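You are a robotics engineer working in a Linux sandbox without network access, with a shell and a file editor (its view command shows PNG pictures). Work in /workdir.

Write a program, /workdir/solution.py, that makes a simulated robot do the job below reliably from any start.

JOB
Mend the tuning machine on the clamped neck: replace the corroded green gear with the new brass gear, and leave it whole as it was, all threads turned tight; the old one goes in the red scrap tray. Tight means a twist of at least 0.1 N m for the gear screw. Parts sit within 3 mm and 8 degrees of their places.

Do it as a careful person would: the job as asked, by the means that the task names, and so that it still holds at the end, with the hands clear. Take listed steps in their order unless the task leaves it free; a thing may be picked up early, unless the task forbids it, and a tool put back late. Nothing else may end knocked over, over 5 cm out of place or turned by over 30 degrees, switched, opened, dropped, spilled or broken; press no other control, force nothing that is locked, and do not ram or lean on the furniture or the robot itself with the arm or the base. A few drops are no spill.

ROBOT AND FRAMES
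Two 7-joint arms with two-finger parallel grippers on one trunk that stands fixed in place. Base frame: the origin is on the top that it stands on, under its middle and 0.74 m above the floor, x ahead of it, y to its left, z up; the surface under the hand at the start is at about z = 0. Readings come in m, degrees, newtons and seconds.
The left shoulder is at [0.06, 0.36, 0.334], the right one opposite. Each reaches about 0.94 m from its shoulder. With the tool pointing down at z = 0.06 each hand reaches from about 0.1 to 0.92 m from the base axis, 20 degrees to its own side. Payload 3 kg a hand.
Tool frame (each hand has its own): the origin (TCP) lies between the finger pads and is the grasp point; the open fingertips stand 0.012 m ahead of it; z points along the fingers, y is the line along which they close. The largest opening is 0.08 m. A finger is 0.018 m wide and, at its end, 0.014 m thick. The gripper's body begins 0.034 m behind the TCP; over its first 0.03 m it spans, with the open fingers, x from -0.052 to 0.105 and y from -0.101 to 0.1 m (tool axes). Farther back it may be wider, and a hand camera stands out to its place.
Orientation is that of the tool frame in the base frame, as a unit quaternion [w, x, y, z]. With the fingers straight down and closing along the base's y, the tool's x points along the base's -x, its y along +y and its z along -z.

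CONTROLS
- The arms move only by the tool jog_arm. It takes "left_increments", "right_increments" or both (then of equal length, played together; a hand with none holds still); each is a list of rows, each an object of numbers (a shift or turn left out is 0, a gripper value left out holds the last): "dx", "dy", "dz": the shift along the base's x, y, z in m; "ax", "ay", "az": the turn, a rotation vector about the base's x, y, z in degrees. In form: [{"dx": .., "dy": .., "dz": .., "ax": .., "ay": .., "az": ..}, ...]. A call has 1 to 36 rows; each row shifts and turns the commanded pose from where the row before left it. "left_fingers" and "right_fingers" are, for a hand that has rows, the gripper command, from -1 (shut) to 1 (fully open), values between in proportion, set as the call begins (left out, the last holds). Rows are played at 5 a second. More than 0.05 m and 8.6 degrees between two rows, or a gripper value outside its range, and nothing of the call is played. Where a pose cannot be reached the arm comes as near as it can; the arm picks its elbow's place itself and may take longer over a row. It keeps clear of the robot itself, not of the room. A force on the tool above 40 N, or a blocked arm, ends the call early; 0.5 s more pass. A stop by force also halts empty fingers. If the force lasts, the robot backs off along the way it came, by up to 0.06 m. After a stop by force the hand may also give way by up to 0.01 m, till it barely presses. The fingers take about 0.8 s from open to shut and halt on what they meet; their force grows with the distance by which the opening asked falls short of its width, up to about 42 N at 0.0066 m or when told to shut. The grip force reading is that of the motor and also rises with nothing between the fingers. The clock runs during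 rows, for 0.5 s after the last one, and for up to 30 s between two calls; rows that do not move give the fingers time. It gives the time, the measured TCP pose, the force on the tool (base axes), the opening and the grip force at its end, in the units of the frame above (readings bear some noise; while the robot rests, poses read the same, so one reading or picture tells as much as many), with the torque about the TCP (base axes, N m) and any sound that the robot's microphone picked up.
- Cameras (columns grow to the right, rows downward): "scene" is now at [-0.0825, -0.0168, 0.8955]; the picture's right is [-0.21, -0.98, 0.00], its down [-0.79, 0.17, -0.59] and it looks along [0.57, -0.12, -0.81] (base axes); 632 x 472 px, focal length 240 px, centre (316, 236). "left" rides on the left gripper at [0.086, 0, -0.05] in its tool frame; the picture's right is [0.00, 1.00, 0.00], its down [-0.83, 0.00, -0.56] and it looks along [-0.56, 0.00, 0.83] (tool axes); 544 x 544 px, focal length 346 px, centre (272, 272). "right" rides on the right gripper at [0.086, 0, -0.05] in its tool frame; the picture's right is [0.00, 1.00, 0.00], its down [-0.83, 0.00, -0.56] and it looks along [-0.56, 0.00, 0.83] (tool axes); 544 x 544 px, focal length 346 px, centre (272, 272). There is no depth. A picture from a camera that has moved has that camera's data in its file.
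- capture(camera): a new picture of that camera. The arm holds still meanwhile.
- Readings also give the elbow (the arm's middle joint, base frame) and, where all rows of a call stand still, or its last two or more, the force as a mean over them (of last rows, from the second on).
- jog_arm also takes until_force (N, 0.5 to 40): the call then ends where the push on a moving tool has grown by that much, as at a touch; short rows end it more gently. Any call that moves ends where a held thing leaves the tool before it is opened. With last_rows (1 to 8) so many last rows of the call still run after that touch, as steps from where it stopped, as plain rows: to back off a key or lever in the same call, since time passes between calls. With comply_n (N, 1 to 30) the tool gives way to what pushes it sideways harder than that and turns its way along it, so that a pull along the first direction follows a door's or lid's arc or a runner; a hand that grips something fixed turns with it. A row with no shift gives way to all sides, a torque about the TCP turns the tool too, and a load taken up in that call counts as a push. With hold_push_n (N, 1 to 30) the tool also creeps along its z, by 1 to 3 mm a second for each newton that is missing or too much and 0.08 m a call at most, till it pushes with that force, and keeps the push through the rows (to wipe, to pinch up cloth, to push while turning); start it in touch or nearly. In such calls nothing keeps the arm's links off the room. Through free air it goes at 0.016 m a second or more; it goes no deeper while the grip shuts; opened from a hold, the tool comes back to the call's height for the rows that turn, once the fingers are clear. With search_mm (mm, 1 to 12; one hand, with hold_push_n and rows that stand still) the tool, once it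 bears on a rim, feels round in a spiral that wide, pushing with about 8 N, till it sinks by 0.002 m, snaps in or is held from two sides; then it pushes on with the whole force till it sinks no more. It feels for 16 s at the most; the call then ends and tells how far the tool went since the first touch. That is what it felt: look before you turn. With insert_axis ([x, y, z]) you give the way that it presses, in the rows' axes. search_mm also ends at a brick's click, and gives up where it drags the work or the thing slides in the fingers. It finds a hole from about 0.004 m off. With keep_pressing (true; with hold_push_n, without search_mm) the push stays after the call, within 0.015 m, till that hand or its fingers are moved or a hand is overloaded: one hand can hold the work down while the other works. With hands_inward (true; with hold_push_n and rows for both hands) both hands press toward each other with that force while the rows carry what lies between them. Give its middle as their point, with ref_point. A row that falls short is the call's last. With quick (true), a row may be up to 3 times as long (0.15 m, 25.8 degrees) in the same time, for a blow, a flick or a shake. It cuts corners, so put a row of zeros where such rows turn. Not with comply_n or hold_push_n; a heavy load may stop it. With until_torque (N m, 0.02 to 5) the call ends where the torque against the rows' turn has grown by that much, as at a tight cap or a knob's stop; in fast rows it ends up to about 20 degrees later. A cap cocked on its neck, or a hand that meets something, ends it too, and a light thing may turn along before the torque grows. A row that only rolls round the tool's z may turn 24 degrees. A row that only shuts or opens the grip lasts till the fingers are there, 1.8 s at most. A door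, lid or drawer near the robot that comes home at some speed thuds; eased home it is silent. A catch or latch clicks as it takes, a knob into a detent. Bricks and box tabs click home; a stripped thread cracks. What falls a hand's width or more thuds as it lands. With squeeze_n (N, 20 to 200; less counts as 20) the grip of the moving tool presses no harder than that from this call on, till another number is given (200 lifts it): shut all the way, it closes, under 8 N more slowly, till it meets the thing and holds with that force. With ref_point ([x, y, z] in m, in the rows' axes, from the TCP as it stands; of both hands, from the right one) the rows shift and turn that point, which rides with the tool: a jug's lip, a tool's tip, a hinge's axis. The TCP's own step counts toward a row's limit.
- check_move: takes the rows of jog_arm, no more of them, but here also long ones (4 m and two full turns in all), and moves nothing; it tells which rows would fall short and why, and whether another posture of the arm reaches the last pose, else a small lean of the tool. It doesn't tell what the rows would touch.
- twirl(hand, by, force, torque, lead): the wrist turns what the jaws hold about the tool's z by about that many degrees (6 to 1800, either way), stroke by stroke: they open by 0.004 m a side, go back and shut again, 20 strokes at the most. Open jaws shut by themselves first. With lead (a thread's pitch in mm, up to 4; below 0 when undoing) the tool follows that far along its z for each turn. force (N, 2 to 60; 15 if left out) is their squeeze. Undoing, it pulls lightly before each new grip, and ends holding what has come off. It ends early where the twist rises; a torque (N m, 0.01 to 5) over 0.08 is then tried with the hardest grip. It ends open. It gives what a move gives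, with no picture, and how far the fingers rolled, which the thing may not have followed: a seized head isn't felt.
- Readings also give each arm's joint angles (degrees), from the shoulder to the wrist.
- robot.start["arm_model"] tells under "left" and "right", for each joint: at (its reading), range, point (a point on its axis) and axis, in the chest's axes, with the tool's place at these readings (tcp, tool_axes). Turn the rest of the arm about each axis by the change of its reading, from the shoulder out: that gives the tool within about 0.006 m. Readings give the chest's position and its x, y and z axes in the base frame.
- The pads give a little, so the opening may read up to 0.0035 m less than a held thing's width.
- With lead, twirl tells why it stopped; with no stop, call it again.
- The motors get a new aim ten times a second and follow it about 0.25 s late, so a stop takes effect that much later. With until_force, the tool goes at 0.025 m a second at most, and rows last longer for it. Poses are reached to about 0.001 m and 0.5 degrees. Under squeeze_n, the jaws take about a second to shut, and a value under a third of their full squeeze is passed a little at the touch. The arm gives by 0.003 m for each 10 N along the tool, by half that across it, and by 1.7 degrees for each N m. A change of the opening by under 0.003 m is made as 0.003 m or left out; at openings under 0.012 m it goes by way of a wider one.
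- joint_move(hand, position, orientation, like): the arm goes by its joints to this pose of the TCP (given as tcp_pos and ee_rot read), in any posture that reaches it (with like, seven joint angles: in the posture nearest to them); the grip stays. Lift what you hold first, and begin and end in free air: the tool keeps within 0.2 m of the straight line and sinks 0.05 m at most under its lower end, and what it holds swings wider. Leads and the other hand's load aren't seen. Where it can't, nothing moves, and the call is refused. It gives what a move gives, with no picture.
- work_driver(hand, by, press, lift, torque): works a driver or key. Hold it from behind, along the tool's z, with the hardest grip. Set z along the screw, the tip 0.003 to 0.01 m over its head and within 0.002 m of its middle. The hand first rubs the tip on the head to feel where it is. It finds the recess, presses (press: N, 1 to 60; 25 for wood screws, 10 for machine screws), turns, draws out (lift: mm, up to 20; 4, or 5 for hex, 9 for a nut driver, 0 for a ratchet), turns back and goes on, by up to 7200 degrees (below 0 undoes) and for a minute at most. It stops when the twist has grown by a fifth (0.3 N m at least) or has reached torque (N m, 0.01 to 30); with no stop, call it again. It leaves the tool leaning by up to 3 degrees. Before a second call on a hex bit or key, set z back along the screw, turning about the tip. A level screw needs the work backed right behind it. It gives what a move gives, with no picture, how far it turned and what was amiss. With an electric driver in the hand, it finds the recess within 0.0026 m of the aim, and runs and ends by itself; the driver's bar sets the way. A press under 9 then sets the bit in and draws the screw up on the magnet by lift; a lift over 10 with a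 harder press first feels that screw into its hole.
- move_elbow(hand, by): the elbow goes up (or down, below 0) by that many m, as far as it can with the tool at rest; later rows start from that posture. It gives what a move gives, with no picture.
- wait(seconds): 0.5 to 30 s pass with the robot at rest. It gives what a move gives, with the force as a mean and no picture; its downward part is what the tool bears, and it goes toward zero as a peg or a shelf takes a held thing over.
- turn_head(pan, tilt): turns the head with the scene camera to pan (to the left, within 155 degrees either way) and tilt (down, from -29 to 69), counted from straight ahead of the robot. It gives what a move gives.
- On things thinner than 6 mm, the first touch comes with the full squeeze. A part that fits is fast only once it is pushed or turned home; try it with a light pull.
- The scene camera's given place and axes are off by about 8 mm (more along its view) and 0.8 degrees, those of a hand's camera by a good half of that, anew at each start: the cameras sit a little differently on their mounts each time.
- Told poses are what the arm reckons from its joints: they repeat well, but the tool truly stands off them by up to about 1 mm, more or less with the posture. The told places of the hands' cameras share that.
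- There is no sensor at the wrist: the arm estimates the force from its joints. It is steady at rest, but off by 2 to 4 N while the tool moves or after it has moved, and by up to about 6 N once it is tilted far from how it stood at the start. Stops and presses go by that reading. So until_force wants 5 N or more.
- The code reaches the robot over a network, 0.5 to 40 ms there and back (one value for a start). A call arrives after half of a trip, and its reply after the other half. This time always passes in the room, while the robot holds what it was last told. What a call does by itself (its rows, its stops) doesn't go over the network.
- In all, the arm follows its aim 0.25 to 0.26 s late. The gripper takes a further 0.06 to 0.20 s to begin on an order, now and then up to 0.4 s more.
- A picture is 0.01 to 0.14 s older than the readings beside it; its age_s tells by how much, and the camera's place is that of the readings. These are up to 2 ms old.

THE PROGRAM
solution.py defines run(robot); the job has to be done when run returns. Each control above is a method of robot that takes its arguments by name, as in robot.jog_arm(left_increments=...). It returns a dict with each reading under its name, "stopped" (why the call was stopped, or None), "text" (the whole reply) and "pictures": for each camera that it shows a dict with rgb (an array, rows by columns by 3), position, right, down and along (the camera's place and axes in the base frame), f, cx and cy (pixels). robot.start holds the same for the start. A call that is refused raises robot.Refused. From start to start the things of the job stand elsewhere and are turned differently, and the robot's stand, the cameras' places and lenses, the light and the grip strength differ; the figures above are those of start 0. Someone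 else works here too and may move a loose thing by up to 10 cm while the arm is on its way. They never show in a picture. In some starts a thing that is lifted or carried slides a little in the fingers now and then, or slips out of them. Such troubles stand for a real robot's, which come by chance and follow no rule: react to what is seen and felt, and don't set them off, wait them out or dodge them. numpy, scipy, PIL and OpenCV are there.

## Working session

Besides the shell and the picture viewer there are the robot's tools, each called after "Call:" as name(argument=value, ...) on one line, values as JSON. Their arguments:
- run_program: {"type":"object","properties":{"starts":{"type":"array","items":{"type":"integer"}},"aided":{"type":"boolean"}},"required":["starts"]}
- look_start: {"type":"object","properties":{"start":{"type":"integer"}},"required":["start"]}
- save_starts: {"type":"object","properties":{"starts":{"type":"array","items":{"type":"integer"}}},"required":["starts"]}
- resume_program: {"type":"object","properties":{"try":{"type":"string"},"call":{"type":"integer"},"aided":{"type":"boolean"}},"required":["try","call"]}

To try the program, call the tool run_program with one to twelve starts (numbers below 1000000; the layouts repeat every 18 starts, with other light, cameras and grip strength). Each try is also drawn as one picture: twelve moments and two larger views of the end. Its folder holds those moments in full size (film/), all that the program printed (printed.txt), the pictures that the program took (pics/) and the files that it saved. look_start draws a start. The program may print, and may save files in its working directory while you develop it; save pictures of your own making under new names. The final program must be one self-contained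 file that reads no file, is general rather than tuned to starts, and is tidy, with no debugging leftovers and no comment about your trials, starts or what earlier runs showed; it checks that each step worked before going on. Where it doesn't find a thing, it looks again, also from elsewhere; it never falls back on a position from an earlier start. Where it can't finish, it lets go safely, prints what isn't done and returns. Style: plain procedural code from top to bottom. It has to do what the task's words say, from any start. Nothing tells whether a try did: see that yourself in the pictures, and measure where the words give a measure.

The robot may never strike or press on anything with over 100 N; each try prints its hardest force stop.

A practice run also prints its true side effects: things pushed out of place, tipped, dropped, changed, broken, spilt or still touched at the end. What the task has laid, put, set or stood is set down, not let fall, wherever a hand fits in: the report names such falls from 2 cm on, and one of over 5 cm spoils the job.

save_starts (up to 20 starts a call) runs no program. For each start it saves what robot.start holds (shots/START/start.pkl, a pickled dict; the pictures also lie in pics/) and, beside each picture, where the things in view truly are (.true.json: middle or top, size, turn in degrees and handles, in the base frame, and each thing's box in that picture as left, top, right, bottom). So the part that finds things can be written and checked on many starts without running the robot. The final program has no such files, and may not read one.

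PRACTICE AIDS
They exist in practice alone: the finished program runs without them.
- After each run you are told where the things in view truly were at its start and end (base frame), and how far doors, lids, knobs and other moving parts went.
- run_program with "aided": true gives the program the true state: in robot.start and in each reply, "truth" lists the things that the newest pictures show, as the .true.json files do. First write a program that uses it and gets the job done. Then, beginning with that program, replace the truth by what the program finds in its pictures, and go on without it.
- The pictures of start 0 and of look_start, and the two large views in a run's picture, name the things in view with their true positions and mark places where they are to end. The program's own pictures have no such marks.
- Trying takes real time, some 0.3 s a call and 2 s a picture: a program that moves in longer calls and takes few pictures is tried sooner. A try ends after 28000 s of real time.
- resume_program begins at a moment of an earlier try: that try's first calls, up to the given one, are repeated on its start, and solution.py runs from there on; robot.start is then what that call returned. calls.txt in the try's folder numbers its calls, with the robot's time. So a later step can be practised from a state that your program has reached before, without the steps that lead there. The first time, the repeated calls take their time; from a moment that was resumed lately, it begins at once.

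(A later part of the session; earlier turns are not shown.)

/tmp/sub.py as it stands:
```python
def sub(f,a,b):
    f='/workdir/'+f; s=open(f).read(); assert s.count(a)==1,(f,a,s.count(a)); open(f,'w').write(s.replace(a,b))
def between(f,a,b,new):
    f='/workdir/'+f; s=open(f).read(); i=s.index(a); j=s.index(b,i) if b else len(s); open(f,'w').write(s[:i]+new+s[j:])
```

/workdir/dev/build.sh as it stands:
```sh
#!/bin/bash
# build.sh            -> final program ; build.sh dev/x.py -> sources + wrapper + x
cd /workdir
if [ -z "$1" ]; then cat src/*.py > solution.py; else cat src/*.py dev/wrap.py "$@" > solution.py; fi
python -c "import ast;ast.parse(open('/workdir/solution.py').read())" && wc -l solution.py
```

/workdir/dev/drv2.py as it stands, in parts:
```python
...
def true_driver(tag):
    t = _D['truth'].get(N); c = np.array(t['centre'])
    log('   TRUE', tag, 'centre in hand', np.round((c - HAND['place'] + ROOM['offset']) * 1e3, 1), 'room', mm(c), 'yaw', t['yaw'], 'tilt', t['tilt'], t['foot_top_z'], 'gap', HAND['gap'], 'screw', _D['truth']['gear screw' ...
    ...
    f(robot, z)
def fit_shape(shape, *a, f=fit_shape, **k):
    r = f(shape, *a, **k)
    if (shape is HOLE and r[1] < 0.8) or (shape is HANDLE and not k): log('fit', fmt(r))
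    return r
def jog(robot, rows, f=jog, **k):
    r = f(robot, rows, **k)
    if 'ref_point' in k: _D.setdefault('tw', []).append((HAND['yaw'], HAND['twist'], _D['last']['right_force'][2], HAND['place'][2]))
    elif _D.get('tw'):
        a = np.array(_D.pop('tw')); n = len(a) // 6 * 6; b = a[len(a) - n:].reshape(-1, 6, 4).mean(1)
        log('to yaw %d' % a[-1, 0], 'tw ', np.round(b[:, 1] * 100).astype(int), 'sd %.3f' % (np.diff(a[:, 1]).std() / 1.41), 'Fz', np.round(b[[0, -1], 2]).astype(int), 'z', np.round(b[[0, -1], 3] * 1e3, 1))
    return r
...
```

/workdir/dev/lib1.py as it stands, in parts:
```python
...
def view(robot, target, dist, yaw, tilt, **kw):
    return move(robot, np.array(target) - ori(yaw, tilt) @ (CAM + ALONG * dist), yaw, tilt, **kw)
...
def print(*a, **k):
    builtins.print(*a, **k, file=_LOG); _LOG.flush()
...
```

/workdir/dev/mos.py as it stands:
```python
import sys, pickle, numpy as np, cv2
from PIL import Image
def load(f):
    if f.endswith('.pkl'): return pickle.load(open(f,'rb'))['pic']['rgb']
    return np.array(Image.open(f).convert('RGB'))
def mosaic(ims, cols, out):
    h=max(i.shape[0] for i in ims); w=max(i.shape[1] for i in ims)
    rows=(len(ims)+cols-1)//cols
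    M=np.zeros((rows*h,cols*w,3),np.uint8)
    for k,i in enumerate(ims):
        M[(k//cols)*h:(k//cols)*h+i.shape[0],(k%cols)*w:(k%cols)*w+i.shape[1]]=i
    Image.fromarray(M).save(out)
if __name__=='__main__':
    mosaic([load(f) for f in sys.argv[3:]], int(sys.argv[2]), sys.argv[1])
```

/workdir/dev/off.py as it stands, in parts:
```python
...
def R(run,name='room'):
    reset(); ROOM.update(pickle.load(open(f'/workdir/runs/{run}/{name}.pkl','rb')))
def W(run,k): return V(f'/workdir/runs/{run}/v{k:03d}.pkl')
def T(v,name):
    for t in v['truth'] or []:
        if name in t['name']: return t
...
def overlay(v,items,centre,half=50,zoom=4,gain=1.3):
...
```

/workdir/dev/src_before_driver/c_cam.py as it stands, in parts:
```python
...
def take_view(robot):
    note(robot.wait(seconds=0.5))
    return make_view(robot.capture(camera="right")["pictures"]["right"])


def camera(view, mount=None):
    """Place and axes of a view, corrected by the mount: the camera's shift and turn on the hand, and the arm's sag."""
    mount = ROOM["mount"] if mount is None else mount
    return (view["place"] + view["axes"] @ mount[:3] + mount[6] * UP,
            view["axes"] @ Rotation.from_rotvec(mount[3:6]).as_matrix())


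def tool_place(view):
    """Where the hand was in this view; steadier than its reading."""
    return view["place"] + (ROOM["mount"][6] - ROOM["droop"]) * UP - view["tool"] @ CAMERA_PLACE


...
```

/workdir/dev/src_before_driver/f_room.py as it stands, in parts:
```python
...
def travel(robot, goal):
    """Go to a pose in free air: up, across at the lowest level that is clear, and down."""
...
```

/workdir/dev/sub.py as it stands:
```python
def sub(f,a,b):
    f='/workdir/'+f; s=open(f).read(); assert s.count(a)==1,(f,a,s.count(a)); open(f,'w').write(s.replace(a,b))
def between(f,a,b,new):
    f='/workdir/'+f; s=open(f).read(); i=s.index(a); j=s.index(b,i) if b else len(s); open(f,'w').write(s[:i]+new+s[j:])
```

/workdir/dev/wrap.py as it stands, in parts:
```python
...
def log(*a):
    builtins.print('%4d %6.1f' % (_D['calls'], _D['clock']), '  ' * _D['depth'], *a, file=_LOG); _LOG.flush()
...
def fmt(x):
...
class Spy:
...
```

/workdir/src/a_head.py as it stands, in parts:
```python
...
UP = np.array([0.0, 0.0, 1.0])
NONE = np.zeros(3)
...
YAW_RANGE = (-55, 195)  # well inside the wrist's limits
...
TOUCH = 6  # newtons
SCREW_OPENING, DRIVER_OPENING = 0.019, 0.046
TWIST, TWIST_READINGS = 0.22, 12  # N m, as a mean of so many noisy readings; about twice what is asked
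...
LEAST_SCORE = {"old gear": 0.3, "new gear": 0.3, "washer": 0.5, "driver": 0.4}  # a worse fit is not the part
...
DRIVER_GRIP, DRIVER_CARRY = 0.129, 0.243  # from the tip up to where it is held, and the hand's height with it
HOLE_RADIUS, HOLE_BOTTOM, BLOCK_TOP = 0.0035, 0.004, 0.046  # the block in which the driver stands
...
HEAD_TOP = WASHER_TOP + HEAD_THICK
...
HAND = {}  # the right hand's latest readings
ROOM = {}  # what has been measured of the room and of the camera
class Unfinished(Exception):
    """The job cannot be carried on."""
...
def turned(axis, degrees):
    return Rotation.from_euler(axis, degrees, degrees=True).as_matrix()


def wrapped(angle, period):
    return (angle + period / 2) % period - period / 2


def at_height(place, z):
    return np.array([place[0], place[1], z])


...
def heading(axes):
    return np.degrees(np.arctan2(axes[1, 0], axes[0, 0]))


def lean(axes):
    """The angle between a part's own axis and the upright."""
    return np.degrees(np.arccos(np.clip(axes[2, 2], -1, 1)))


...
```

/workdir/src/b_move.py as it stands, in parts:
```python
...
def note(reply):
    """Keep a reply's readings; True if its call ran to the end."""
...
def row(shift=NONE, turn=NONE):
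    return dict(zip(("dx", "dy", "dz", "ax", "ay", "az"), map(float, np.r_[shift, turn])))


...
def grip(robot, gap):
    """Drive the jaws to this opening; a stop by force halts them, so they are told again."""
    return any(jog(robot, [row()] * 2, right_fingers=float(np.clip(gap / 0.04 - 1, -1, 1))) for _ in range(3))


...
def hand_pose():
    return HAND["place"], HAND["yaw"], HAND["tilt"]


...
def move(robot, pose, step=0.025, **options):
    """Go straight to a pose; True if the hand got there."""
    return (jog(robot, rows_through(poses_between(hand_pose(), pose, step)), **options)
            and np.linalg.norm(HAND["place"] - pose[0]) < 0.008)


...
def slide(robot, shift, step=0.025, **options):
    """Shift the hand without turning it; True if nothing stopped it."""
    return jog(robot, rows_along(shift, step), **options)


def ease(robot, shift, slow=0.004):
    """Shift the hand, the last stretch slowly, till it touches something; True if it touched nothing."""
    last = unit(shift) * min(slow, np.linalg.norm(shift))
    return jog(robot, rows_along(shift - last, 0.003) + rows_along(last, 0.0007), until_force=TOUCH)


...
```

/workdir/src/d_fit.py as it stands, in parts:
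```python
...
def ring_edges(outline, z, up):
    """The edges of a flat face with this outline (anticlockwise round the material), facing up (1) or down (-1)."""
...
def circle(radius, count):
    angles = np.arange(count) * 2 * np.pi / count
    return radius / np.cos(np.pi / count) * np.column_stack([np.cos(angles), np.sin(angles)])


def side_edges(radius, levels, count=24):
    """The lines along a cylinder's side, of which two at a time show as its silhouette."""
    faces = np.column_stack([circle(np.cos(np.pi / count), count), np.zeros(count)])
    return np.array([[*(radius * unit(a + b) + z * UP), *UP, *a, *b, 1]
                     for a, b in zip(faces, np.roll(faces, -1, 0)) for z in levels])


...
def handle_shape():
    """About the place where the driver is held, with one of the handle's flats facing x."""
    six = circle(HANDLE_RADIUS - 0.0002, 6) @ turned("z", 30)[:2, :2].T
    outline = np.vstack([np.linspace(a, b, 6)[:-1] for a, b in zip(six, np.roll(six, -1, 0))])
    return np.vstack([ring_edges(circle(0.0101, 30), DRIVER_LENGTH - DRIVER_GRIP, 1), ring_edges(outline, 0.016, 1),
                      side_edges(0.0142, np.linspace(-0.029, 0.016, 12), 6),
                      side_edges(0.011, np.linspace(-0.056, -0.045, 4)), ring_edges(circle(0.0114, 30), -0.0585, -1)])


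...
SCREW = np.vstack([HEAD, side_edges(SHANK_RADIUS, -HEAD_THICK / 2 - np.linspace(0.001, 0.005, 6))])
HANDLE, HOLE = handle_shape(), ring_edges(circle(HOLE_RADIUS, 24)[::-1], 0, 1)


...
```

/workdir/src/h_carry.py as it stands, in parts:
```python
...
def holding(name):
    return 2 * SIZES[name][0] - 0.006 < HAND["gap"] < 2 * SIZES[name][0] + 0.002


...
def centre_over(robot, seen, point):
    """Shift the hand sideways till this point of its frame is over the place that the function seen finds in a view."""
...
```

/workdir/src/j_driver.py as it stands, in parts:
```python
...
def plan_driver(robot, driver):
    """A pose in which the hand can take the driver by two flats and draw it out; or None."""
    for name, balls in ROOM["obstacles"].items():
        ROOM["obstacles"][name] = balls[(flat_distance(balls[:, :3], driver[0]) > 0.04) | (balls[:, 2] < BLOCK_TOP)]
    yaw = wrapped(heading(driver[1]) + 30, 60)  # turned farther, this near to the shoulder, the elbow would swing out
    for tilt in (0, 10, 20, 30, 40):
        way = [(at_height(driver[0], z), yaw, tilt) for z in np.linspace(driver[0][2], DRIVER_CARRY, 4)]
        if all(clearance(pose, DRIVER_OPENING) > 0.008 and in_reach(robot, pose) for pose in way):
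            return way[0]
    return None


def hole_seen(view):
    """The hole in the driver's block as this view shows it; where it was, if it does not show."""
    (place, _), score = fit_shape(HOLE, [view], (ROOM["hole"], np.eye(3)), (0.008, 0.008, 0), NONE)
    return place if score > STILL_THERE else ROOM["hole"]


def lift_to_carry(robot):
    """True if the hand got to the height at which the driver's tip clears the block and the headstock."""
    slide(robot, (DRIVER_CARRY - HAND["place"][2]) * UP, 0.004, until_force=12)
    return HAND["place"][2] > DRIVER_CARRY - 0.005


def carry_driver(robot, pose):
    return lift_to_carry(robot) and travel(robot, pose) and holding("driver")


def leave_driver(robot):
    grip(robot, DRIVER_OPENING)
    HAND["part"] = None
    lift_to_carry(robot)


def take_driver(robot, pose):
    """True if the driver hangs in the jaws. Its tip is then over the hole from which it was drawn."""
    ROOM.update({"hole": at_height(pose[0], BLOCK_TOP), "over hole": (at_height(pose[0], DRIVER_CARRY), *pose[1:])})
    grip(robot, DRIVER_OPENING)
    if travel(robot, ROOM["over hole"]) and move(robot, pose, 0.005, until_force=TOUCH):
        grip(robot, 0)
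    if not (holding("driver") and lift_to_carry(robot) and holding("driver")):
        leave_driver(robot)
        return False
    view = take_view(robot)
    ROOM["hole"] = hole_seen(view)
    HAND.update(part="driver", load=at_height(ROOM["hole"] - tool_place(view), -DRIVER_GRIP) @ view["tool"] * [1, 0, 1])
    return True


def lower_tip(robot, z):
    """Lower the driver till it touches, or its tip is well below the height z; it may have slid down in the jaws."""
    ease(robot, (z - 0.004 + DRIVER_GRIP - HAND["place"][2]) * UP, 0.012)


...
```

```bash
cd /workdir; grep "TRUE found" runs/035_start24/log.txt | cut -c1-150; tail -4 runs/035_start9/calls.txt; cat > dev/elb.py <<'E'
def run(robot):
    robot = Spy(robot)
    ROOM.update(pickle.load(open('/workdir/runs/035_start9/room.pkl', 'rb'))); HAND['part'] = None
    note(robot.start)
    def st(tag):
        r = _D['last']; log(tag, fmt(hand_pose()), r['right_elbow'], r['right_joint angles'])
    note(robot.wait(seconds=0.5)); st('start')
    for k in range(9):
        ok = slide(robot, 0.012 * UP); st('up')
        if not ok: break
    for pan, tilt in ((-90, 20), (-130, 20)):
        robot.turn_head(pan=pan, tilt=tilt); robot.capture(camera='scene')
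E
dev/build.sh dev/elb.py
cat > dev/f4.py <<'E'
exec(open('/workdir/dev/off.py').read())
import re
ims=[]
for run in ('035_start17','035_start9','035_start24','035_start6'):
    R(run); n=len(glob.glob(f'/workdir/runs/{run}/v*.pkl')); got=[]
    for k in range(20,n+1):
        v=W(run,k)
        if 0.02<v['gap']<0.03: got.append(k)
    print(run,got)
    for k in (got[0],got[2],got[5] if len(got)>5 else got[-1]):
        v=W(run,k); tip=tool_place(v)-0.129*UP
        S=side_edges(0.00275,np.linspace(0.006,0.03,5)); 
        ims.append(overlay(v,[(S,(tip,np.eye(3))),(HANDLE,(tool_place(v),np.eye(3)))],tip,half=40,zoom=4))
mosaic(ims,6,'/tmp/m.png')
E
export OMP_NUM_THREADS=1 OPENBLAS_NUM_THREADS=1; python dev/f4.py
```

```text
 114  129.5     TRUE found centre in hand [ -35.7   35.8 -141.6] room (-335.2 -90.8 82.0) yaw -180.0 tilt 1 [0.004, 0.159] gap 0.08 screw 152.0
235 255.4 s jog_arm
236 256.4 s wait
237 256.4 s capture
238 258.6 s jog_arm
1421 solution.py
035_start17 [27, 28, 29, 30, 31]
035_start9 [29, 30, 31, 32, 33, 34, 35]
035_start24 [27, 28, 29, 30, 31, 32, 33, 34, 35, 36, 37, 38, 39, 40, 41, 42, 43, 44, 45, 46, 47, 48, 49, 50, 51, 52, 53, 54, 55, 56]
035_start6 [27, 28, 29, 30, 31, 32, 33]
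```

Call:
resume_program(try="035_start9", call=237, aided=true)

```text
start 9: the program ran to its end; ended at 265 s after 10 calls; force stops 0; side effects: none; picture: runs/036_start9/film.png
truly, at the start (base frame, m): new brass gear middle [0.538, 0.01, 0.004], turned 160.0 degrees; thick gear washer middle [0.629, -0.055, 0.072], turned 180.0 degrees; gear screw middle [0.629, -0.055, 0.071], turned -180.0 degrees; corroded green gear middle [0.629, -0.055, 0.066], turned 180.0 degrees; tray top [0.442, -0.009, 0.004], turned -57.0 degrees; leaflet middle [0.389, -0.344, 0.133], turned -178.0 degrees; green cross screwdriver middle [0.294, -0.146, 0.082], turned -180.0 degrees; red scrap tray middle [0.442, -0.009, 0.011], turned -57.0 degrees
truly, at the end (base frame, m): new brass gear middle [0.538, 0.01, 0.004], turned 160.0 degrees; thick gear washer middle [0.629, -0.055, 0.072], turned 167.0 degrees; gear screw middle [0.629, -0.055, 0.071], turned 117.0 degrees; corroded green gear middle [0.629, -0.055, 0.066], turned 175.0 degrees; tray top [0.442, -0.009, 0.004], turned -57.0 degrees; green cross screwdriver middle [0.296, -0.146, 0.082], turned 180.0 degrees; leaflet middle [0.389, -0.344, 0.133], turned -178.0 degrees; red scrap tray middle [0.442, -0.009, 0.011], turned -57.0 degrees
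```

```bash
cd /workdir; cat runs/036*/log.txt | cut -c1-220; ls runs/036*/pics; python dev/mos.py /tmp/m2.png 2 $(ls runs/036*/pics/*scene.png | tail -2)
```

```text
   1  257.4  start [(-335.0 -90.7 241.9), -0.2294, -0.2294] [-0.027, -0.4339, 0.64] [41.5, -35.1, 1.4, 166.2, 0.8, 48.8, 42.3]
   2  258.2  up [(-335.1 -91.0 254.3), -0.2294, -0.2294] [-0.033, -0.44, 0.6369] [41.4, -36.7, 1.5, 165.3, 0.9, 51.4, 42.3]
   3  258.9  up [(-335.1 -91.0 266.9), -0.2294, -0.2294] [-0.0391, -0.4439, 0.6341] [41.3, -38.1, 1.5, 164.2, 0.9, 53.8, 42.2]
   4  259.6  up [(-335.5 -91.2 278.4), -0.2294, -0.2294] [-0.044, -0.4482, 0.631] [41.2, -39.3, 1.6, 163.1, 1.0, 56.2, 42.2]
   5  260.3  up [(-335.3 -91.2 290.8), -0.2294, -0.2294] [-0.048, -0.4521, 0.6281] [41.2, -40.4, 1.6, 161.9, 1.0, 58.4, 42.1]
   6  261.3  STOP stopped in row 1 (right hand): the arm was blocked (forearm on something outside); the commanded pose is now the measured one (-336.5 -90.8 297.1) [-0.3, 0.3, -0.9] 0.0459
   6  261.3  up [(-336.5 -90.8 297.1), -0.1141, 0.1141] [-0.0499, -0.452, 0.6271] [41.1, -40.7, 1.8, 160.9, 1.0, 60.2, 42.1]
270_right.json
270_right.png
278_scene.json
278_scene.png
280_scene.json
280_scene.png
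```

View /tmp/m.png

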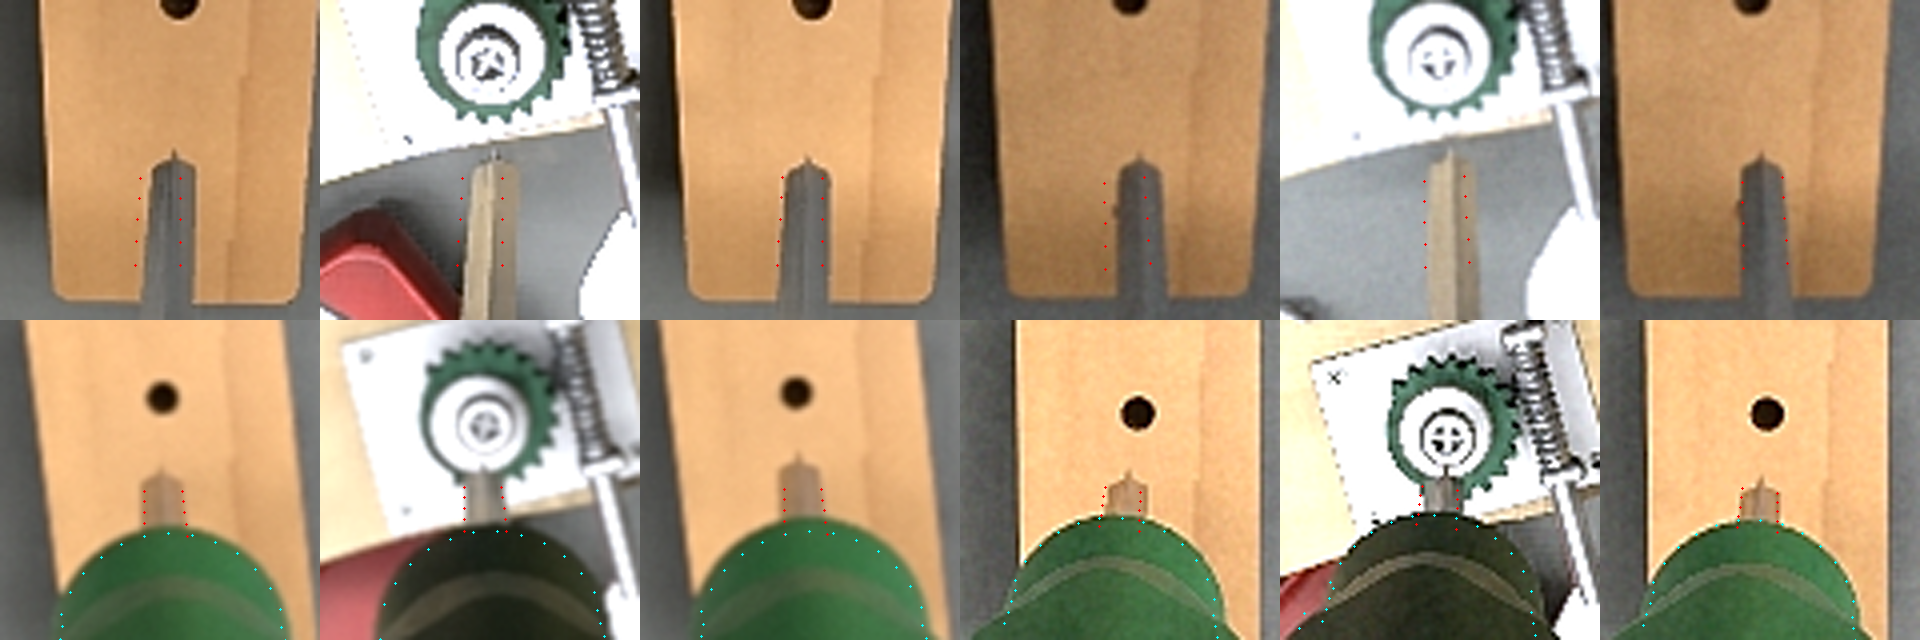

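View /tmp/m2.png

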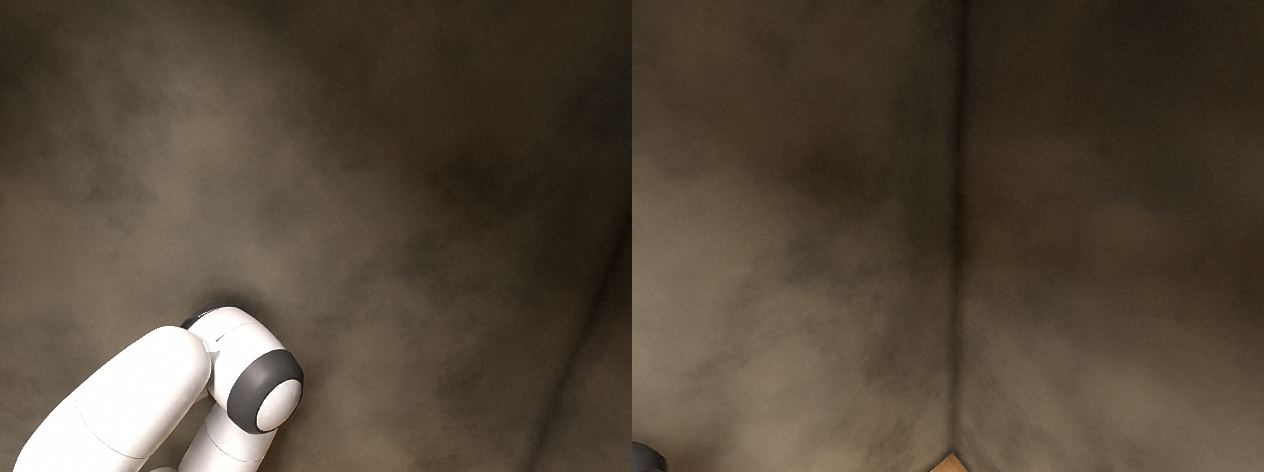

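```bash
cd /workdir; cat > dev/f5.py <<'E'
exec(open('/workdir/dev/off.py').read())
def tipshape(r=0.003, sh=0.003):
    G=DRIVER_GRIP
    near=lambda e: e[e[:,7]>0.3]
    return np.vstack([ring_edges(circle(0.0114, 40), -0.0585, -1), ring_edges(circle(r, 24), sh-G, -1), side_edges(r, np.linspace(sh+0.001,0.026,10)-G)])
S=tipshape()
ims=[]
for run,k in (('035_start17',27),('035_start9',29),('035_start2',None),('035_start24',27),('035_start6',27),('035_start0',None),('035_start18',None),('035_start1',None)):
    R(run); n=len(glob.glob(f'/workdir/runs/{run}/v*.pkl'))
    if k is None: k=[j for j in range(20,n+1) if 0.02<W(run,j)['gap']<0.03][0]
    v=W(run,k); yaw=np.degrees(np.arctan2(-v['tool'][0,1],v['tool'][1,1]))
    p=(tool_place(v),turned('z',yaw+90))
    p,s=fit_shape(S,[v],p,(0.0005,0.002,0.002),(2,1.5,0))
    tip=p[0]-DRIVER_GRIP*p[1][:,2]
    print(run,np.round((p[0]-tool_place(v))*1e3,1),np.round((tip-tool_place(v))*1e3,1),round(s,2))
    ims.append(overlay(v,[(S,p)],tip+0.012*UP,half=24,zoom=10,gain=1.1))
mosaic(ims,4,'/tmp/m.png')
E
export OMP_NUM_THREADS=1 OPENBLAS_NUM_THREADS=1; python dev/f5.py
```

```text
035_start17 [-2.  -0.2 -0.5] [   1.3    1.8 -129.4] 0.77
035_start9 [-1.6 -0.  -0.7] [   2.1    2.2 -129.7] 0.75
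035_start2 [-1.7  0.1  0.9] [   1.8    1.6 -128.1] 0.71
035_start24 [-1.5  0.4 -1.9] [   0.8   -0.3 -130.8] 0.62
035_start6 [-1.1  0.3 -1.7] [   1.1    0.8 -130.6] 0.48
035_start0 [-2.   0.1  1.9] [   2.1    0.8 -127.1] 0.71
035_start18 [-2.   0.2 -1.1] [   1.3    1.5 -130.1] 0.72
035_start1 [-1.4  0.6 -0.7] [   1.7    0.5 -129.6] 0.74
```

View /tmp/m.png

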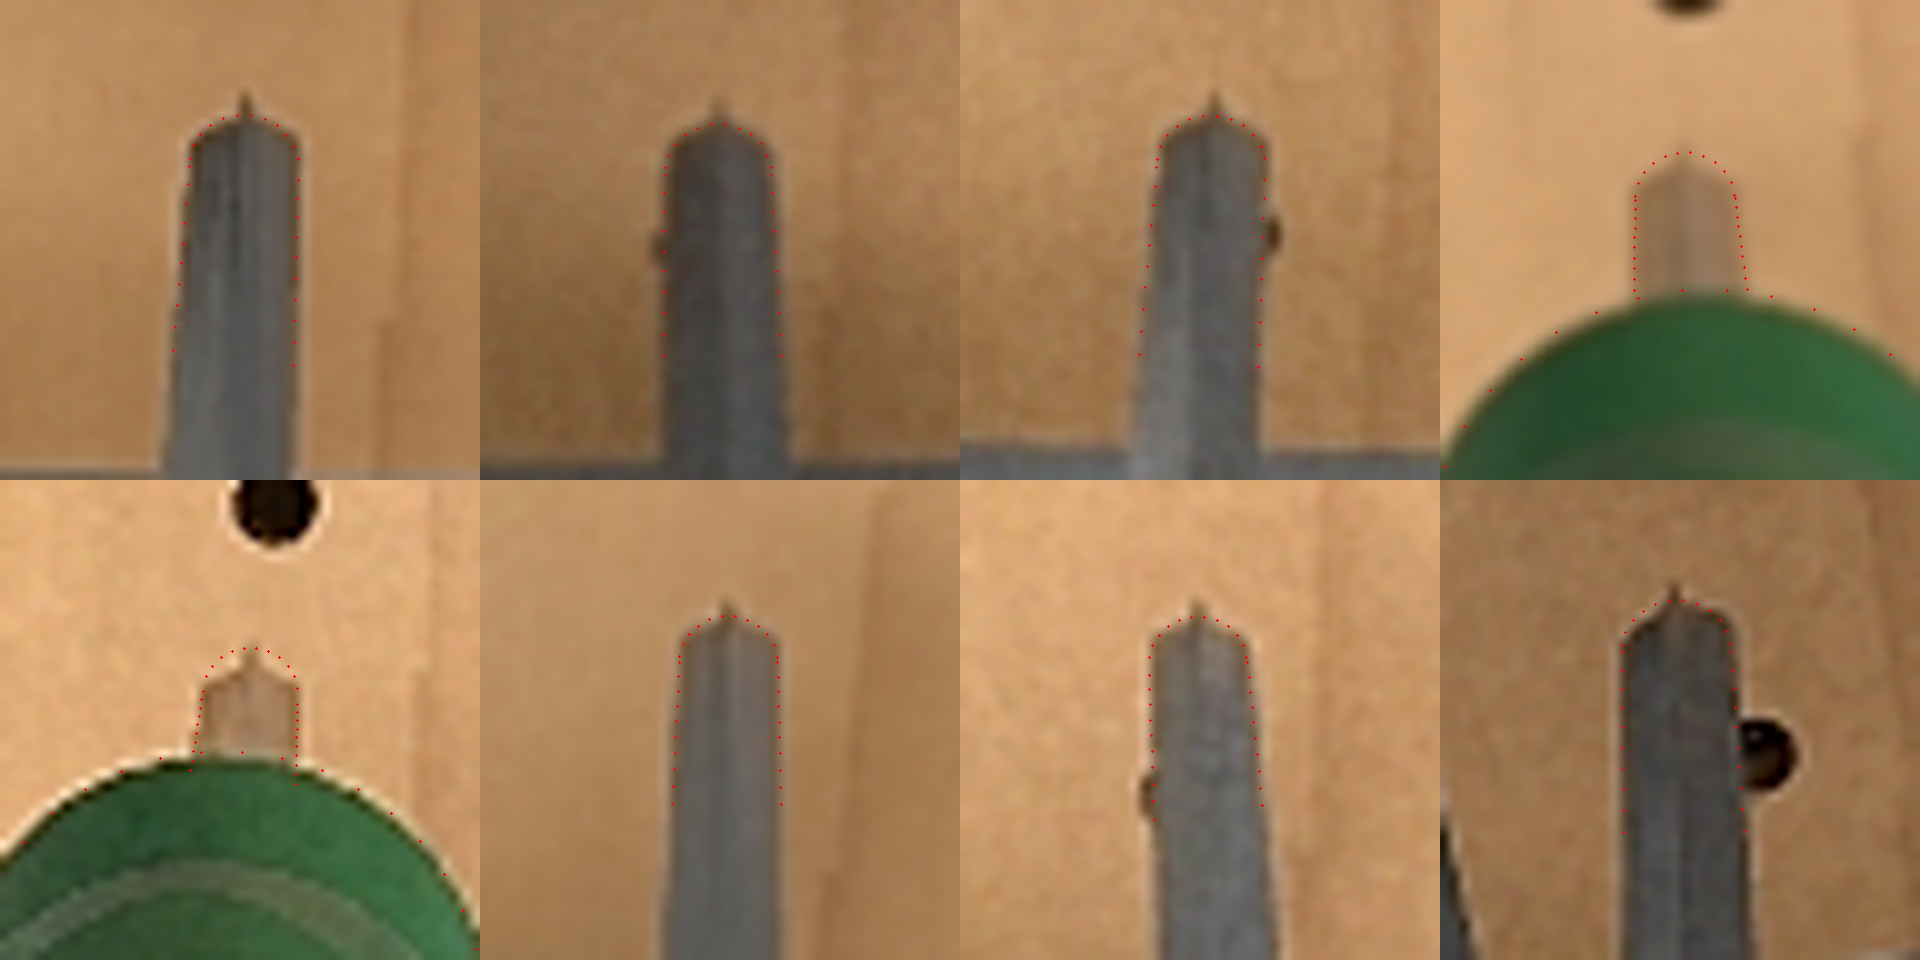

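```bash
cd /workdir; cat > dev/f6.py <<'E'
exec(open('/workdir/dev/off.py').read())
G=DRIVER_GRIP
def tipshape(r=0.003, sh=0.003): return np.vstack([ring_edges(circle(r, 36), sh-G, -1), side_edges(r, np.linspace(sh+0.001,0.02,6)-G)])
def collar(r=0.0114,z=-0.0585): return np.vstack([ring_edges(circle(r, 60), z, -1), side_edges(r, z+np.linspace(0.001,0.006,2))])
rows=[]
for run in sorted(glob.glob('/workdir/runs/03[35]_start*')):
    run=run.split('/')[-1]; R(run); n=len(glob.glob(f'/workdir/runs/{run}/v*.pkl'))
    k=[j for j in range(20,n+1) if 0.02<W(run,j)['gap']<0.03][0]
    v=W(run,k); yaw=np.degrees(np.arctan2(-v['tool'][0,1],v['tool'][1,1])); tp=tool_place(v)
    ROOM['hole']=at_height(tp,BLOCK_TOP); h=hole_seen(v)-tp
    out=[]
    for S in [tipshape(r) for r in (0.0028,0.003,0.0032)]+[collar(r) for r in (0.0106,0.011,0.0114)]:
        p,s=fit_shape(S,[v],(tp,np.eye(3)),(0.004,0.003,0),NONE); out.append((*(p[0]-tp)[:2]*1e3,s))
    c=camera(v)[0]-tp
    print(run,'tilt %.0f'%lean(-v['tool']),'hole',np.round(h[:2]*1e3,1),'|',' '.join('%.1f %.1f %.2f |'%o for o in out))
    rows.append([-c[0]/(c[2]+0.126), -c[0]/(c[2]+0.0585), h[0]*1e3]+[o[0] for o in out])
a=np.array(rows)
for j in range(3):
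    print('tip',np.polyfit(a[:,0],a[:,3+j]-a[:,2],1), np.mean((a[:,3+j]-a[:,2])/a[:,0]), 'collar',np.polyfit(a[:,1],a[:,6+j]-0.5*a[:,2],1))
E
export OMP_NUM_THREADS=1 OPENBLAS_NUM_THREADS=1; python dev/f6.py
```

```text
033_start0 tilt 10 hole [1.4 1.6] | 3.2 1.0 0.68 | 3.4 1.1 0.68 | 3.6 1.0 0.69 | -0.4 0.2 0.72 | 0.1 0.1 0.72 | 0.5 0.6 0.73 |
033_start17 tilt 0 hole [-0.2  2.9] | 1.6 1.6 0.73 | 1.7 1.7 0.74 | 1.8 1.7 0.75 | -1.5 0.7 0.75 | -1.0 0.8 0.79 | -0.5 0.8 0.81 |
033_start6 tilt 30 hole [-0.2  3.1] | 0.6 2.1 0.44 | 0.6 2.2 0.44 | 0.6 2.2 0.43 | -2.0 1.2 0.79 | -1.4 1.1 0.82 | -0.9 1.3 0.80 |
033_start9 tilt 0 hole [-0.6  2.5] | 1.3 1.4 0.75 | 1.4 1.3 0.76 | 1.6 1.3 0.76 | -1.5 0.7 0.70 | -0.9 0.7 0.73 | -0.4 0.7 0.74 |
035_start0 tilt 10 hole [1.7 2.2] | 2.7 0.8 0.66 | 2.9 0.7 0.68 | 3.1 0.9 0.68 | -0.4 -0.0 0.71 | 0.1 0.0 0.72 | 0.5 0.5 0.74 |
035_start1 tilt 0 hole [0.2 1. ] | 1.2 0.7 0.74 | 1.2 0.7 0.74 | 2.2 0.2 0.72 | -1.5 0.9 0.69 | -1.0 0.7 0.73 | -0.6 0.5 0.76 |
035_start17 tilt 0 hole [-0.3  2.4] | 0.9 1.7 0.75 | 1.1 1.7 0.76 | 1.4 1.7 0.76 | -1.9 0.7 0.74 | -1.4 0.7 0.77 | -0.9 0.7 0.79 |
035_start18 tilt 10 hole [-1.1  2.4] | 0.9 1.5 0.70 | 1.1 1.6 0.70 | 1.2 1.4 0.70 | -2.1 0.2 0.69 | -1.7 0.9 0.74 | -1.2 0.8 0.76 |
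035_start2 tilt 0 hole [-0.3  3. ] | 2.1 1.3 0.68 | 2.1 1.4 0.67 | 2.2 1.6 0.67 | -0.7 0.8 0.75 | -0.2 0.8 0.78 | 0.3 0.7 0.80 |
035_start24 tilt 30 hole [-1.2  0.8] | 0.5 -0.3 0.58 | 0.8 -0.3 0.59 | 0.8 -0.3 0.59 | -1.7 0.2 0.75 | -1.2 0.3 0.76 | -0.7 0.3 0.76 |
035_start6 tilt 30 hole [0.3 1.9] | 0.8 0.8 0.43 | 1.6 0.7 0.43 | 1.6 1.0 0.46 | -1.5 0.7 0.76 | -1.0 0.6 0.78 | -0.5 0.7 0.77 |
035_start9 tilt 0 hole [-0.7  2.5] | 1.4 2.0 0.74 | 1.6 2.0 0.75 | 1.9 2.1 0.75 | -1.5 0.8 0.71 | -1.0 0.8 0.74 | -0.6 0.8 0.74 |
tip [3.1916 0.2687] 3.9379517533644997 collar [ 0.5901 -1.7197]
tip [2.1779 0.8414] 4.521941074953974 collar [ 0.5447 -1.1925]
tip [3.3179 0.6087] 5.010382343250201 collar [ 0.5934 -0.7418]
```

```bash
cd /workdir; python - <<'E'
import sys; sys.path.insert(0,'/workdir/dev')
from sub import *
sub('src/d_fit.py', '''                      side_edges(0.011, np.linspace(-0.056, -0.045, 4)), ring_edges(circle(0.0114, 30), -0.0585, -1)])
''', '''                      side_edges(0.011, np.linspace(-0.056, -0.045, 4))])
''')
sub('src/d_fit.py', '''HANDLE, HOLE = handle_shape(), ring_edges(circle(HOLE_RADIUS, 24)[::-1], 0, 1)
''', '''COLLAR = ring_edges(circle(0.0119, 36), -0.0585, -1)
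HANDLE, HOLE = np.vstack([handle_shape(), COLLAR]), ring_edges(circle(HOLE_RADIUS, 24)[::-1], 0, 1)
BLADE = np.vstack([COLLAR, ring_edges(circle(0.003, 24), 0.0075 - DRIVER_GRIP, -1),
                   side_edges(0.003, np.linspace(0.0085, 0.025, 7) - DRIVER_GRIP)])
''')
between('src/j_driver.py', 'def take_driver', None, '''def see_tip(view):
    """Keep where the driver's tip is in the hand's frame, from a view that shows it against the plain block."""
    hanging = tool_place(view) - 0.009 * UP, turned("z", HAND["yaw"])
    pose, _ = fit_shape(BLADE, [view], hanging, (0, 0, 0.013), (1.5, 4, 0), blur=0.001)
    (place, axes), score = fit_shape(BLADE, [view], pose, (0.0005, 0.0003, 0.003), (0.6, 0.8, 0))
    if score > LEAST_SCORE["driver"]:
        HAND["load"] = (place - DRIVER_GRIP * axes[:, 2] - tool_place(view)) @ view["tool"]


def take_driver(robot, pose):
    """True if the driver hangs in the jaws, over the hole from which it was drawn."""
    ROOM["over hole"] = at_height(pose[0], DRIVER_CARRY), *pose[1:]
    grip(robot, DRIVER_OPENING)
    if travel(robot, ROOM["over hole"]) and move(robot, pose, 0.005, until_force=TOUCH):
        grip(robot, 0)
    if not (holding("driver") and lift_to_carry(robot) and holding("driver")):
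        leave_driver(robot)
        return False
    HAND.update(part="driver", load=-DRIVER_GRIP * UP @ HAND["axes"])
    ROOM["hole"] = at_height(pose[0], BLOCK_TOP)
    see_tip(take_view(robot))
    return True


def tip_height():
    return (HAND["place"] + HAND["axes"] @ HAND["load"])[2]


def lower_tip(robot, seen, mouth, nudge=NONE):
    """Bring the tip over the opening that the function seen finds at the height mouth; True if it sinks in untouched."""
    slide(robot, (mouth + 0.024 - tip_height()) * UP, 0.005, until_force=TOUCH)
    centre_over(robot, lambda view: seen(view) + nudge, HAND["load"])
    return ease(robot, (mouth - 0.009 - tip_height()) * UP, 0.013)


def drive_screw(robot):
    """Turn the screw about the driver's tip till the twist is felt or the wrist's range ends; the twist reached."""
    twists = [0] * TWIST_READINGS
    if carry_driver(robot, (ROOM["origin"] + DRIVER_CARRY * UP, YAW_RANGE[1] - 30, HAND["tilt"])):
        lower_tip(robot, post_seen, HEAD_TOP)
        slide(robot, -0.003 * UP, 0.001)  # the arm's give now presses the tip into the recess
        while (np.mean(twists) < TWIST and HAND["yaw"] > YAW_RANGE[0] + 15 and holding("driver")
               and jog(robot, [row(turn=-2 * UP)], ref_point=(HAND["axes"] @ HAND["load"]).tolist())):
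            twists = twists[1:] + [HAND["twist"]]
        jog(robot, [row(turn=UP)] * 5 + [row(0.002 * UP, 0.5 * UP)] * 5)  # under twist, the tip is jammed in the recess
    return np.mean(twists)


def put_back_driver(robot):
    for nudge in [(0, 0)] * 2 + list(circle(0.0015, 6)):
        if carry_driver(robot, ROOM["over hole"]):
            see_tip(take_view(robot))
            if lower_tip(robot, hole_seen, BLOCK_TOP, at_height(nudge, 0)):
                ease(robot, (HOLE_BOTTOM - 0.004 - tip_height()) * UP, 0.008)
            if tip_height() < (HOLE_BOTTOM + BLOCK_TOP) / 2:
                leave_driver(robot)
                return
    raise Unfinished("the driver is not back in its block")
''')
sub('src/j_driver.py', '''    yaw = wrapped(heading(driver[1]) + 30, 60)  # turned farther, this near to the shoulder, the elbow would swing out
    for tilt in (0, 10, 20, 30, 40):
''', '''    yaw = wrapped(heading(driver[1]) + 30, 60)
    for tilt in (20, 30, 40):  # with the hand upright this near to the shoulder, the elbow would swing out to the wall
''')
between('dev/drv2.py', 'def lower_tip', 'def fit_shape', '''def lower_tip(robot, *a, f=lower_tip):
    true_driver('load ' + str(np.round(HAND['axes'] @ HAND['load'] * 1e3, 1))); return f(robot, *a)
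''')
sub('dev/drv2.py', "(shape is HANDLE and not k)", "(shape is BLADE and not k) or (shape is HANDLE and not k and r[1] < 0.55)")
E
cat > dev/f7.py <<'E'
exec(open('/workdir/dev/off.py').read())
_f=fit_shape
def fit_shape(*a,**k):
    r=_f(*a,**k); L.append(r); return r
for run in sorted(glob.glob('/workdir/runs/03[235]_start*')):
    run=run.split('/')[-1]; R(run); n=len(glob.glob(f'/workdir/runs/{run}/v*.pkl')); c=0
    for k in range(20,n+1):
        v=W(run,k); tp=tool_place(v)
        if not (0.02<v['gap']<0.03 and tp[0]<0.35 and tp[2]>0.235): continue
        c+=1
        if c>(7 if '033_start17' in run else 3): break
        HAND['yaw']=np.degrees(np.arctan2(-v['tool'][0,1],v['tool'][1,1])); L=[]; HAND['load']=NONE
        see_tip(v); t=T(v,'driver'); 
        print(run,k,'tip',np.round(v['tool']@HAND['load']*1e3,1),'%.2f %.2f'%(L[0][1],L[1][1]),'true centre',np.round((np.array(t['centre'])-tp)*1e3,1),t['tilt'],'tip z %.1f'%((t['foot_top_z'][0]-tp[2])*1e3))
E
export OMP_NUM_THREADS=1 OPENBLAS_NUM_THREADS=1; python dev/f7.py
```

```text
032_start26 33 tip [   1.     0.4 -130.3] 0.83 0.79 true centre [ -0.7  -0.1 -52.1] 1 tip z -130.1
032_start6 31 tip [   3.    2. -134.] 0.47 0.48 true centre [  0.5   1.1 -51.2] 1 tip z -129.2
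032_start6 35 tip [   2.1   -0.2 -133. ] 0.40 0.43 true centre [ -0.2   1.  -50.9] 1 tip z -128.9
032_start6 38 tip [   2.6    0.8 -133.2] 0.43 0.46 true centre [  0.5   0.8 -51.4] 1 tip z -129.4
033_start0 32 tip [   1.6    1.2 -128.6] 0.77 0.71 true centre [ -0.4   0.5 -51.9] 0 tip z -128.9
033_start17 29 tip [  -0.5    2.  -129. ] 0.82 0.76 true centre [  0.4   1.  -51.7] 1 tip z -128.7
033_start17 33 tip [   3.8    3.6 -136.7] 0.81 0.76 true centre [  0.9   1.6 -57.9] 2 tip z -135.9
033_start17 34 tip [   3.8    3.3 -136.8] 0.81 0.76 true centre [  0.9   1.5 -58. ] 2 tip z -136.0
033_start17 35 tip [   3.6    3.  -136.4] 0.81 0.73 true centre [  0.9   1.6 -57.7] 2 tip z -136.7
033_start17 36 tip [   3.5    1.6 -136.7] 0.82 0.77 true centre [  1.4   0.6 -58.3] 2 tip z -136.3
033_start17 37 tip [   3.5    1.5 -136.8] 0.82 0.76 true centre [  0.8   0.3 -57.8] 2 tip z -135.8
033_start17 38 tip [   4.7    2.4 -136.4] 0.82 0.78 true centre [  2.1   1.3 -57.7] 3 tip z -135.7
033_start6 33 tip [   0.     2.6 -132.9] 0.52 0.52 true centre [  0.5   0.6 -51.4] 1 tip z -129.4
033_start9 33 tip [  -1.2    1.3 -128.3] 0.81 0.75 true centre [  0.8  -0.4 -50.7] 1 tip z -128.7
035_start0 26 tip [   0.6    0.7 -128. ] 0.77 0.70 true centre [ -0.3   0.2 -51.8] 0 tip z -128.8
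035_start0 29 tip [   2.1    1.3 -127.7] 0.76 0.69 true centre [  0.5   1.1 -51.9] 1 tip z -129.9
035_start0 30 tip [   2.1    1.2 -128.2] 0.72 0.71 true centre [ -0.4   1.1 -51.5] 1 tip z -129.5
035_start1 30 tip [  -0.2    0.9 -129.2] 0.71 0.76 true centre [ -0.    0.4 -51.8] 1 tip z -128.8
035_start1 33 tip [  -0.2   -0.9 -129.3] 0.80 0.77 true centre [  0.5  -0.3 -52.2] 0 tip z -129.2
035_start1 34 tip [   0.1   -1.  -128.6] 0.75 0.75 true centre [  0.   -0.1 -51.7] 0 tip z -128.7
035_start17 27 tip [  -1.2    1.8 -129. ] 0.83 0.77 true centre [ -0.7   0.3 -51.9] 1 tip z -128.9
035_start17 30 tip [   0.1    0.3 -129.3] 0.79 0.75 true centre [ -0.3   0.2 -51.4] 1 tip z -129.4
035_start17 31 tip [   0.3    0.8 -129.5] 0.83 0.79 true centre [  0.1  -0.2 -51.4] 1 tip z -129.4
035_start18 31 tip [  -0.6    1.5 -128.7] 0.80 0.73 true centre [ -0.2  -0.6 -52.1] 1 tip z -129.1
035_start18 34 tip [  -1.1    1.  -130.4] 0.80 0.74 true centre [ -0.5   0.  -51.9] 1 tip z -129.9
035_start18 35 tip [  -1.1    1.  -130.2] 0.78 0.71 true centre [ -0.2  -0.1 -51.8] 1 tip z -129.8
035_start2 28 tip [  -0.4    1.7 -127.8] 0.81 0.72 true centre [  0.3   0.5 -50.3] 1 tip z -128.3
035_start2 32 tip [  -0.5   -1.3 -127.2] 0.74 0.73 true centre [  1.1  -0.4 -51. ] 1 tip z -128.0
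035_start2 33 tip [   0.1   -1.2 -127.5] 0.79 0.73 true centre [  0.7  -0.7 -50.5] 1 tip z -128.5
035_start24 27 tip [   1.    -0.4 -133.3] 0.65 0.67 true centre [  0.4   0.8 -51.4] 1 tip z -128.4
035_start24 31 tip [  -1.1   -0.5 -131.7] 0.70 0.69 true centre [ -0.4   1.6 -51. ] 1 tip z -129.0
035_start24 32 tip [  -1.4   -0.5 -130.8] 0.70 0.70 true centre [ -0.6   1.4 -51.8] 1 tip z -128.8
035_start6 27 tip [   0.8    0.8 -131.6] 0.51 0.55 true centre [  0.8   1.1 -51.1] 0 tip z -129.1
035_start6 31 tip [   1.    -0.3 -129.8] 0.54 0.55 true centre [  1.2   0.3 -51. ] 0 tip z -129.0
035_start6 32 tip [   1.5   -0.3 -131.6] 0.55 0.55 true centre [  0.8   0.4 -50.7] 0 tip z -128.7
035_start9 29 tip [  -0.4    2.2 -129.3] 0.81 0.75 true centre [  0.8  -0.4 -51.3] 1 tip z -129.3
035_start9 33 tip [  -0.5   -0.2 -129.1] 0.80 0.73 true centre [  1.2  -0.5 -51.9] 0 tip z -128.9
035_start9 34 tip [  -0.8   -0.2 -128.9] 0.80 0.73 true centre [  1.   -1.1 -51.5] 0 tip z -129.5
```

```bash
cd /workdir; cat > dev/f8.py <<'E'
exec(open('/workdir/dev/off.py').read())
data=[]
for run in sorted(glob.glob('/workdir/runs/03[35]_start*')):
    run=run.split('/')[-1]; R(run); n=len(glob.glob(f'/workdir/runs/{run}/v*.pkl'))
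    k=[j for j in range(20,n+1) if 0.02<W(run,j)['gap']<0.03][0]
    v=W(run,k); tp=tool_place(v); ROOM['hole']=at_height(tp,BLOCK_TOP); h=hole_seen(v)-tp
    data.append((dict(ROOM),v,h,lean(-v['tool'])))
G=DRIVER_GRIP
for cr,cz in ((0.0119,-0.0585),(0.0113,-0.060),(0.0123,-0.0575)):
  for sr,sz,top in ((0.003,0.0075,0.025),(0.003,0.0075,0.018),(0.0026,0.0062,0.018),(0.003,0.0085,0.018)):
    BLADE=np.vstack([ring_edges(circle(cr,36),cz,-1), ring_edges(circle(sr,24),sz-G,-1), side_edges(0.003,np.linspace(0.009,top,7)-G)])
    out=[]
    for room,v,h,tilt in data:
        ROOM.update(room); HAND['yaw']=np.degrees(np.arctan2(-v['tool'][0,1],v['tool'][1,1])); HAND['load']=NONE; see_tip(v); t=v['tool']@HAND['load']
        out.append((tilt,(t[0]-h[0])*1e3,(t[2]+G)*1e3))
    a=np.array(out); lo=a[:,0]<20
    print(cr,cz,sr,sz,top,'low: x %.1f±%.1f z %.1f±%.1f'%(a[lo,1].mean(),a[lo,1].std(),a[lo,2].mean(),a[lo,2].std()),' 30: x',np.round(a[~lo,1],1),'z',np.round(a[~lo,2],1))
E
export OMP_NUM_THREADS=1 OPENBLAS_NUM_THREADS=1; python dev/f8.py
```

```text
0.0119 -0.0585 0.003 0.0075 0.025 low: x -0.3±0.5 z 0.4±0.5  30: x [0.2 2.2 0.5] z [-3.7 -4.3 -2.5]
0.0119 -0.0585 0.003 0.0075 0.018 low: x -0.3±0.5 z 0.4±0.5  30: x [0.9 0.5 1. ] z [-4.5  2.9 -3. ]
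0.0119 -0.0585 0.0026 0.0062 0.018 low: x 0.1±0.4 z 0.3±0.4  30: x [0.8 0.6 0.3] z [-4.4  2.7 -0.8]
0.0119 -0.0585 0.003 0.0085 0.018 low: x -1.0±0.5 z 0.8±0.5  30: x [0.8 0.1 0.6] z [-4.4  3.4 -1.5]
0.0113 -0.06 0.003 0.0075 0.025 low: x -1.1±0.6 z 1.8±0.9  30: x [-0.4  1.9  0.6] z [-4.2 -2.9 -4.8]
0.0113 -0.06 0.003 0.0075 0.018 low: x -0.9±0.7 z 1.5±0.9  30: x [0.3 1.6 1.3] z [-1.6 -1.7 -4. ]
0.0113 -0.06 0.0026 0.0062 0.018 low: x -0.6±0.5 z 1.6±0.8  30: x [0.3 1.5 0.4] z [-1.8 -1.1 -1.4]
0.0113 -0.06 0.003 0.0085 0.018 low: x -1.6±0.7 z 2.1±1.0  30: x [0.  1.3 1. ] z [-1.2 -1.6 -3.6]
0.0123 -0.0575 0.003 0.0075 0.025 low: x -0.1±0.5 z -0.1±0.7  30: x [-1.   0.8  0.1] z [ 1.   0.2 -1.4]
0.0123 -0.0575 0.003 0.0075 0.018 low: x -0.1±0.6 z -0.2±0.8  30: x [-0.4  1.2  0.7] z [ 0.  -0.3 -1.8]
0.0123 -0.0575 0.0026 0.0062 0.018 low: x 0.4±0.5 z -0.5±0.8  30: x [-0.3  1.3  0.7] z [-0.  -0.4 -2.2]
0.0123 -0.0575 0.003 0.0085 0.018 low: x -0.7±0.7 z 0.3±0.9  30: x [-0.4  0.8  0.6] z [ 0.4  0.2 -1.6]
```

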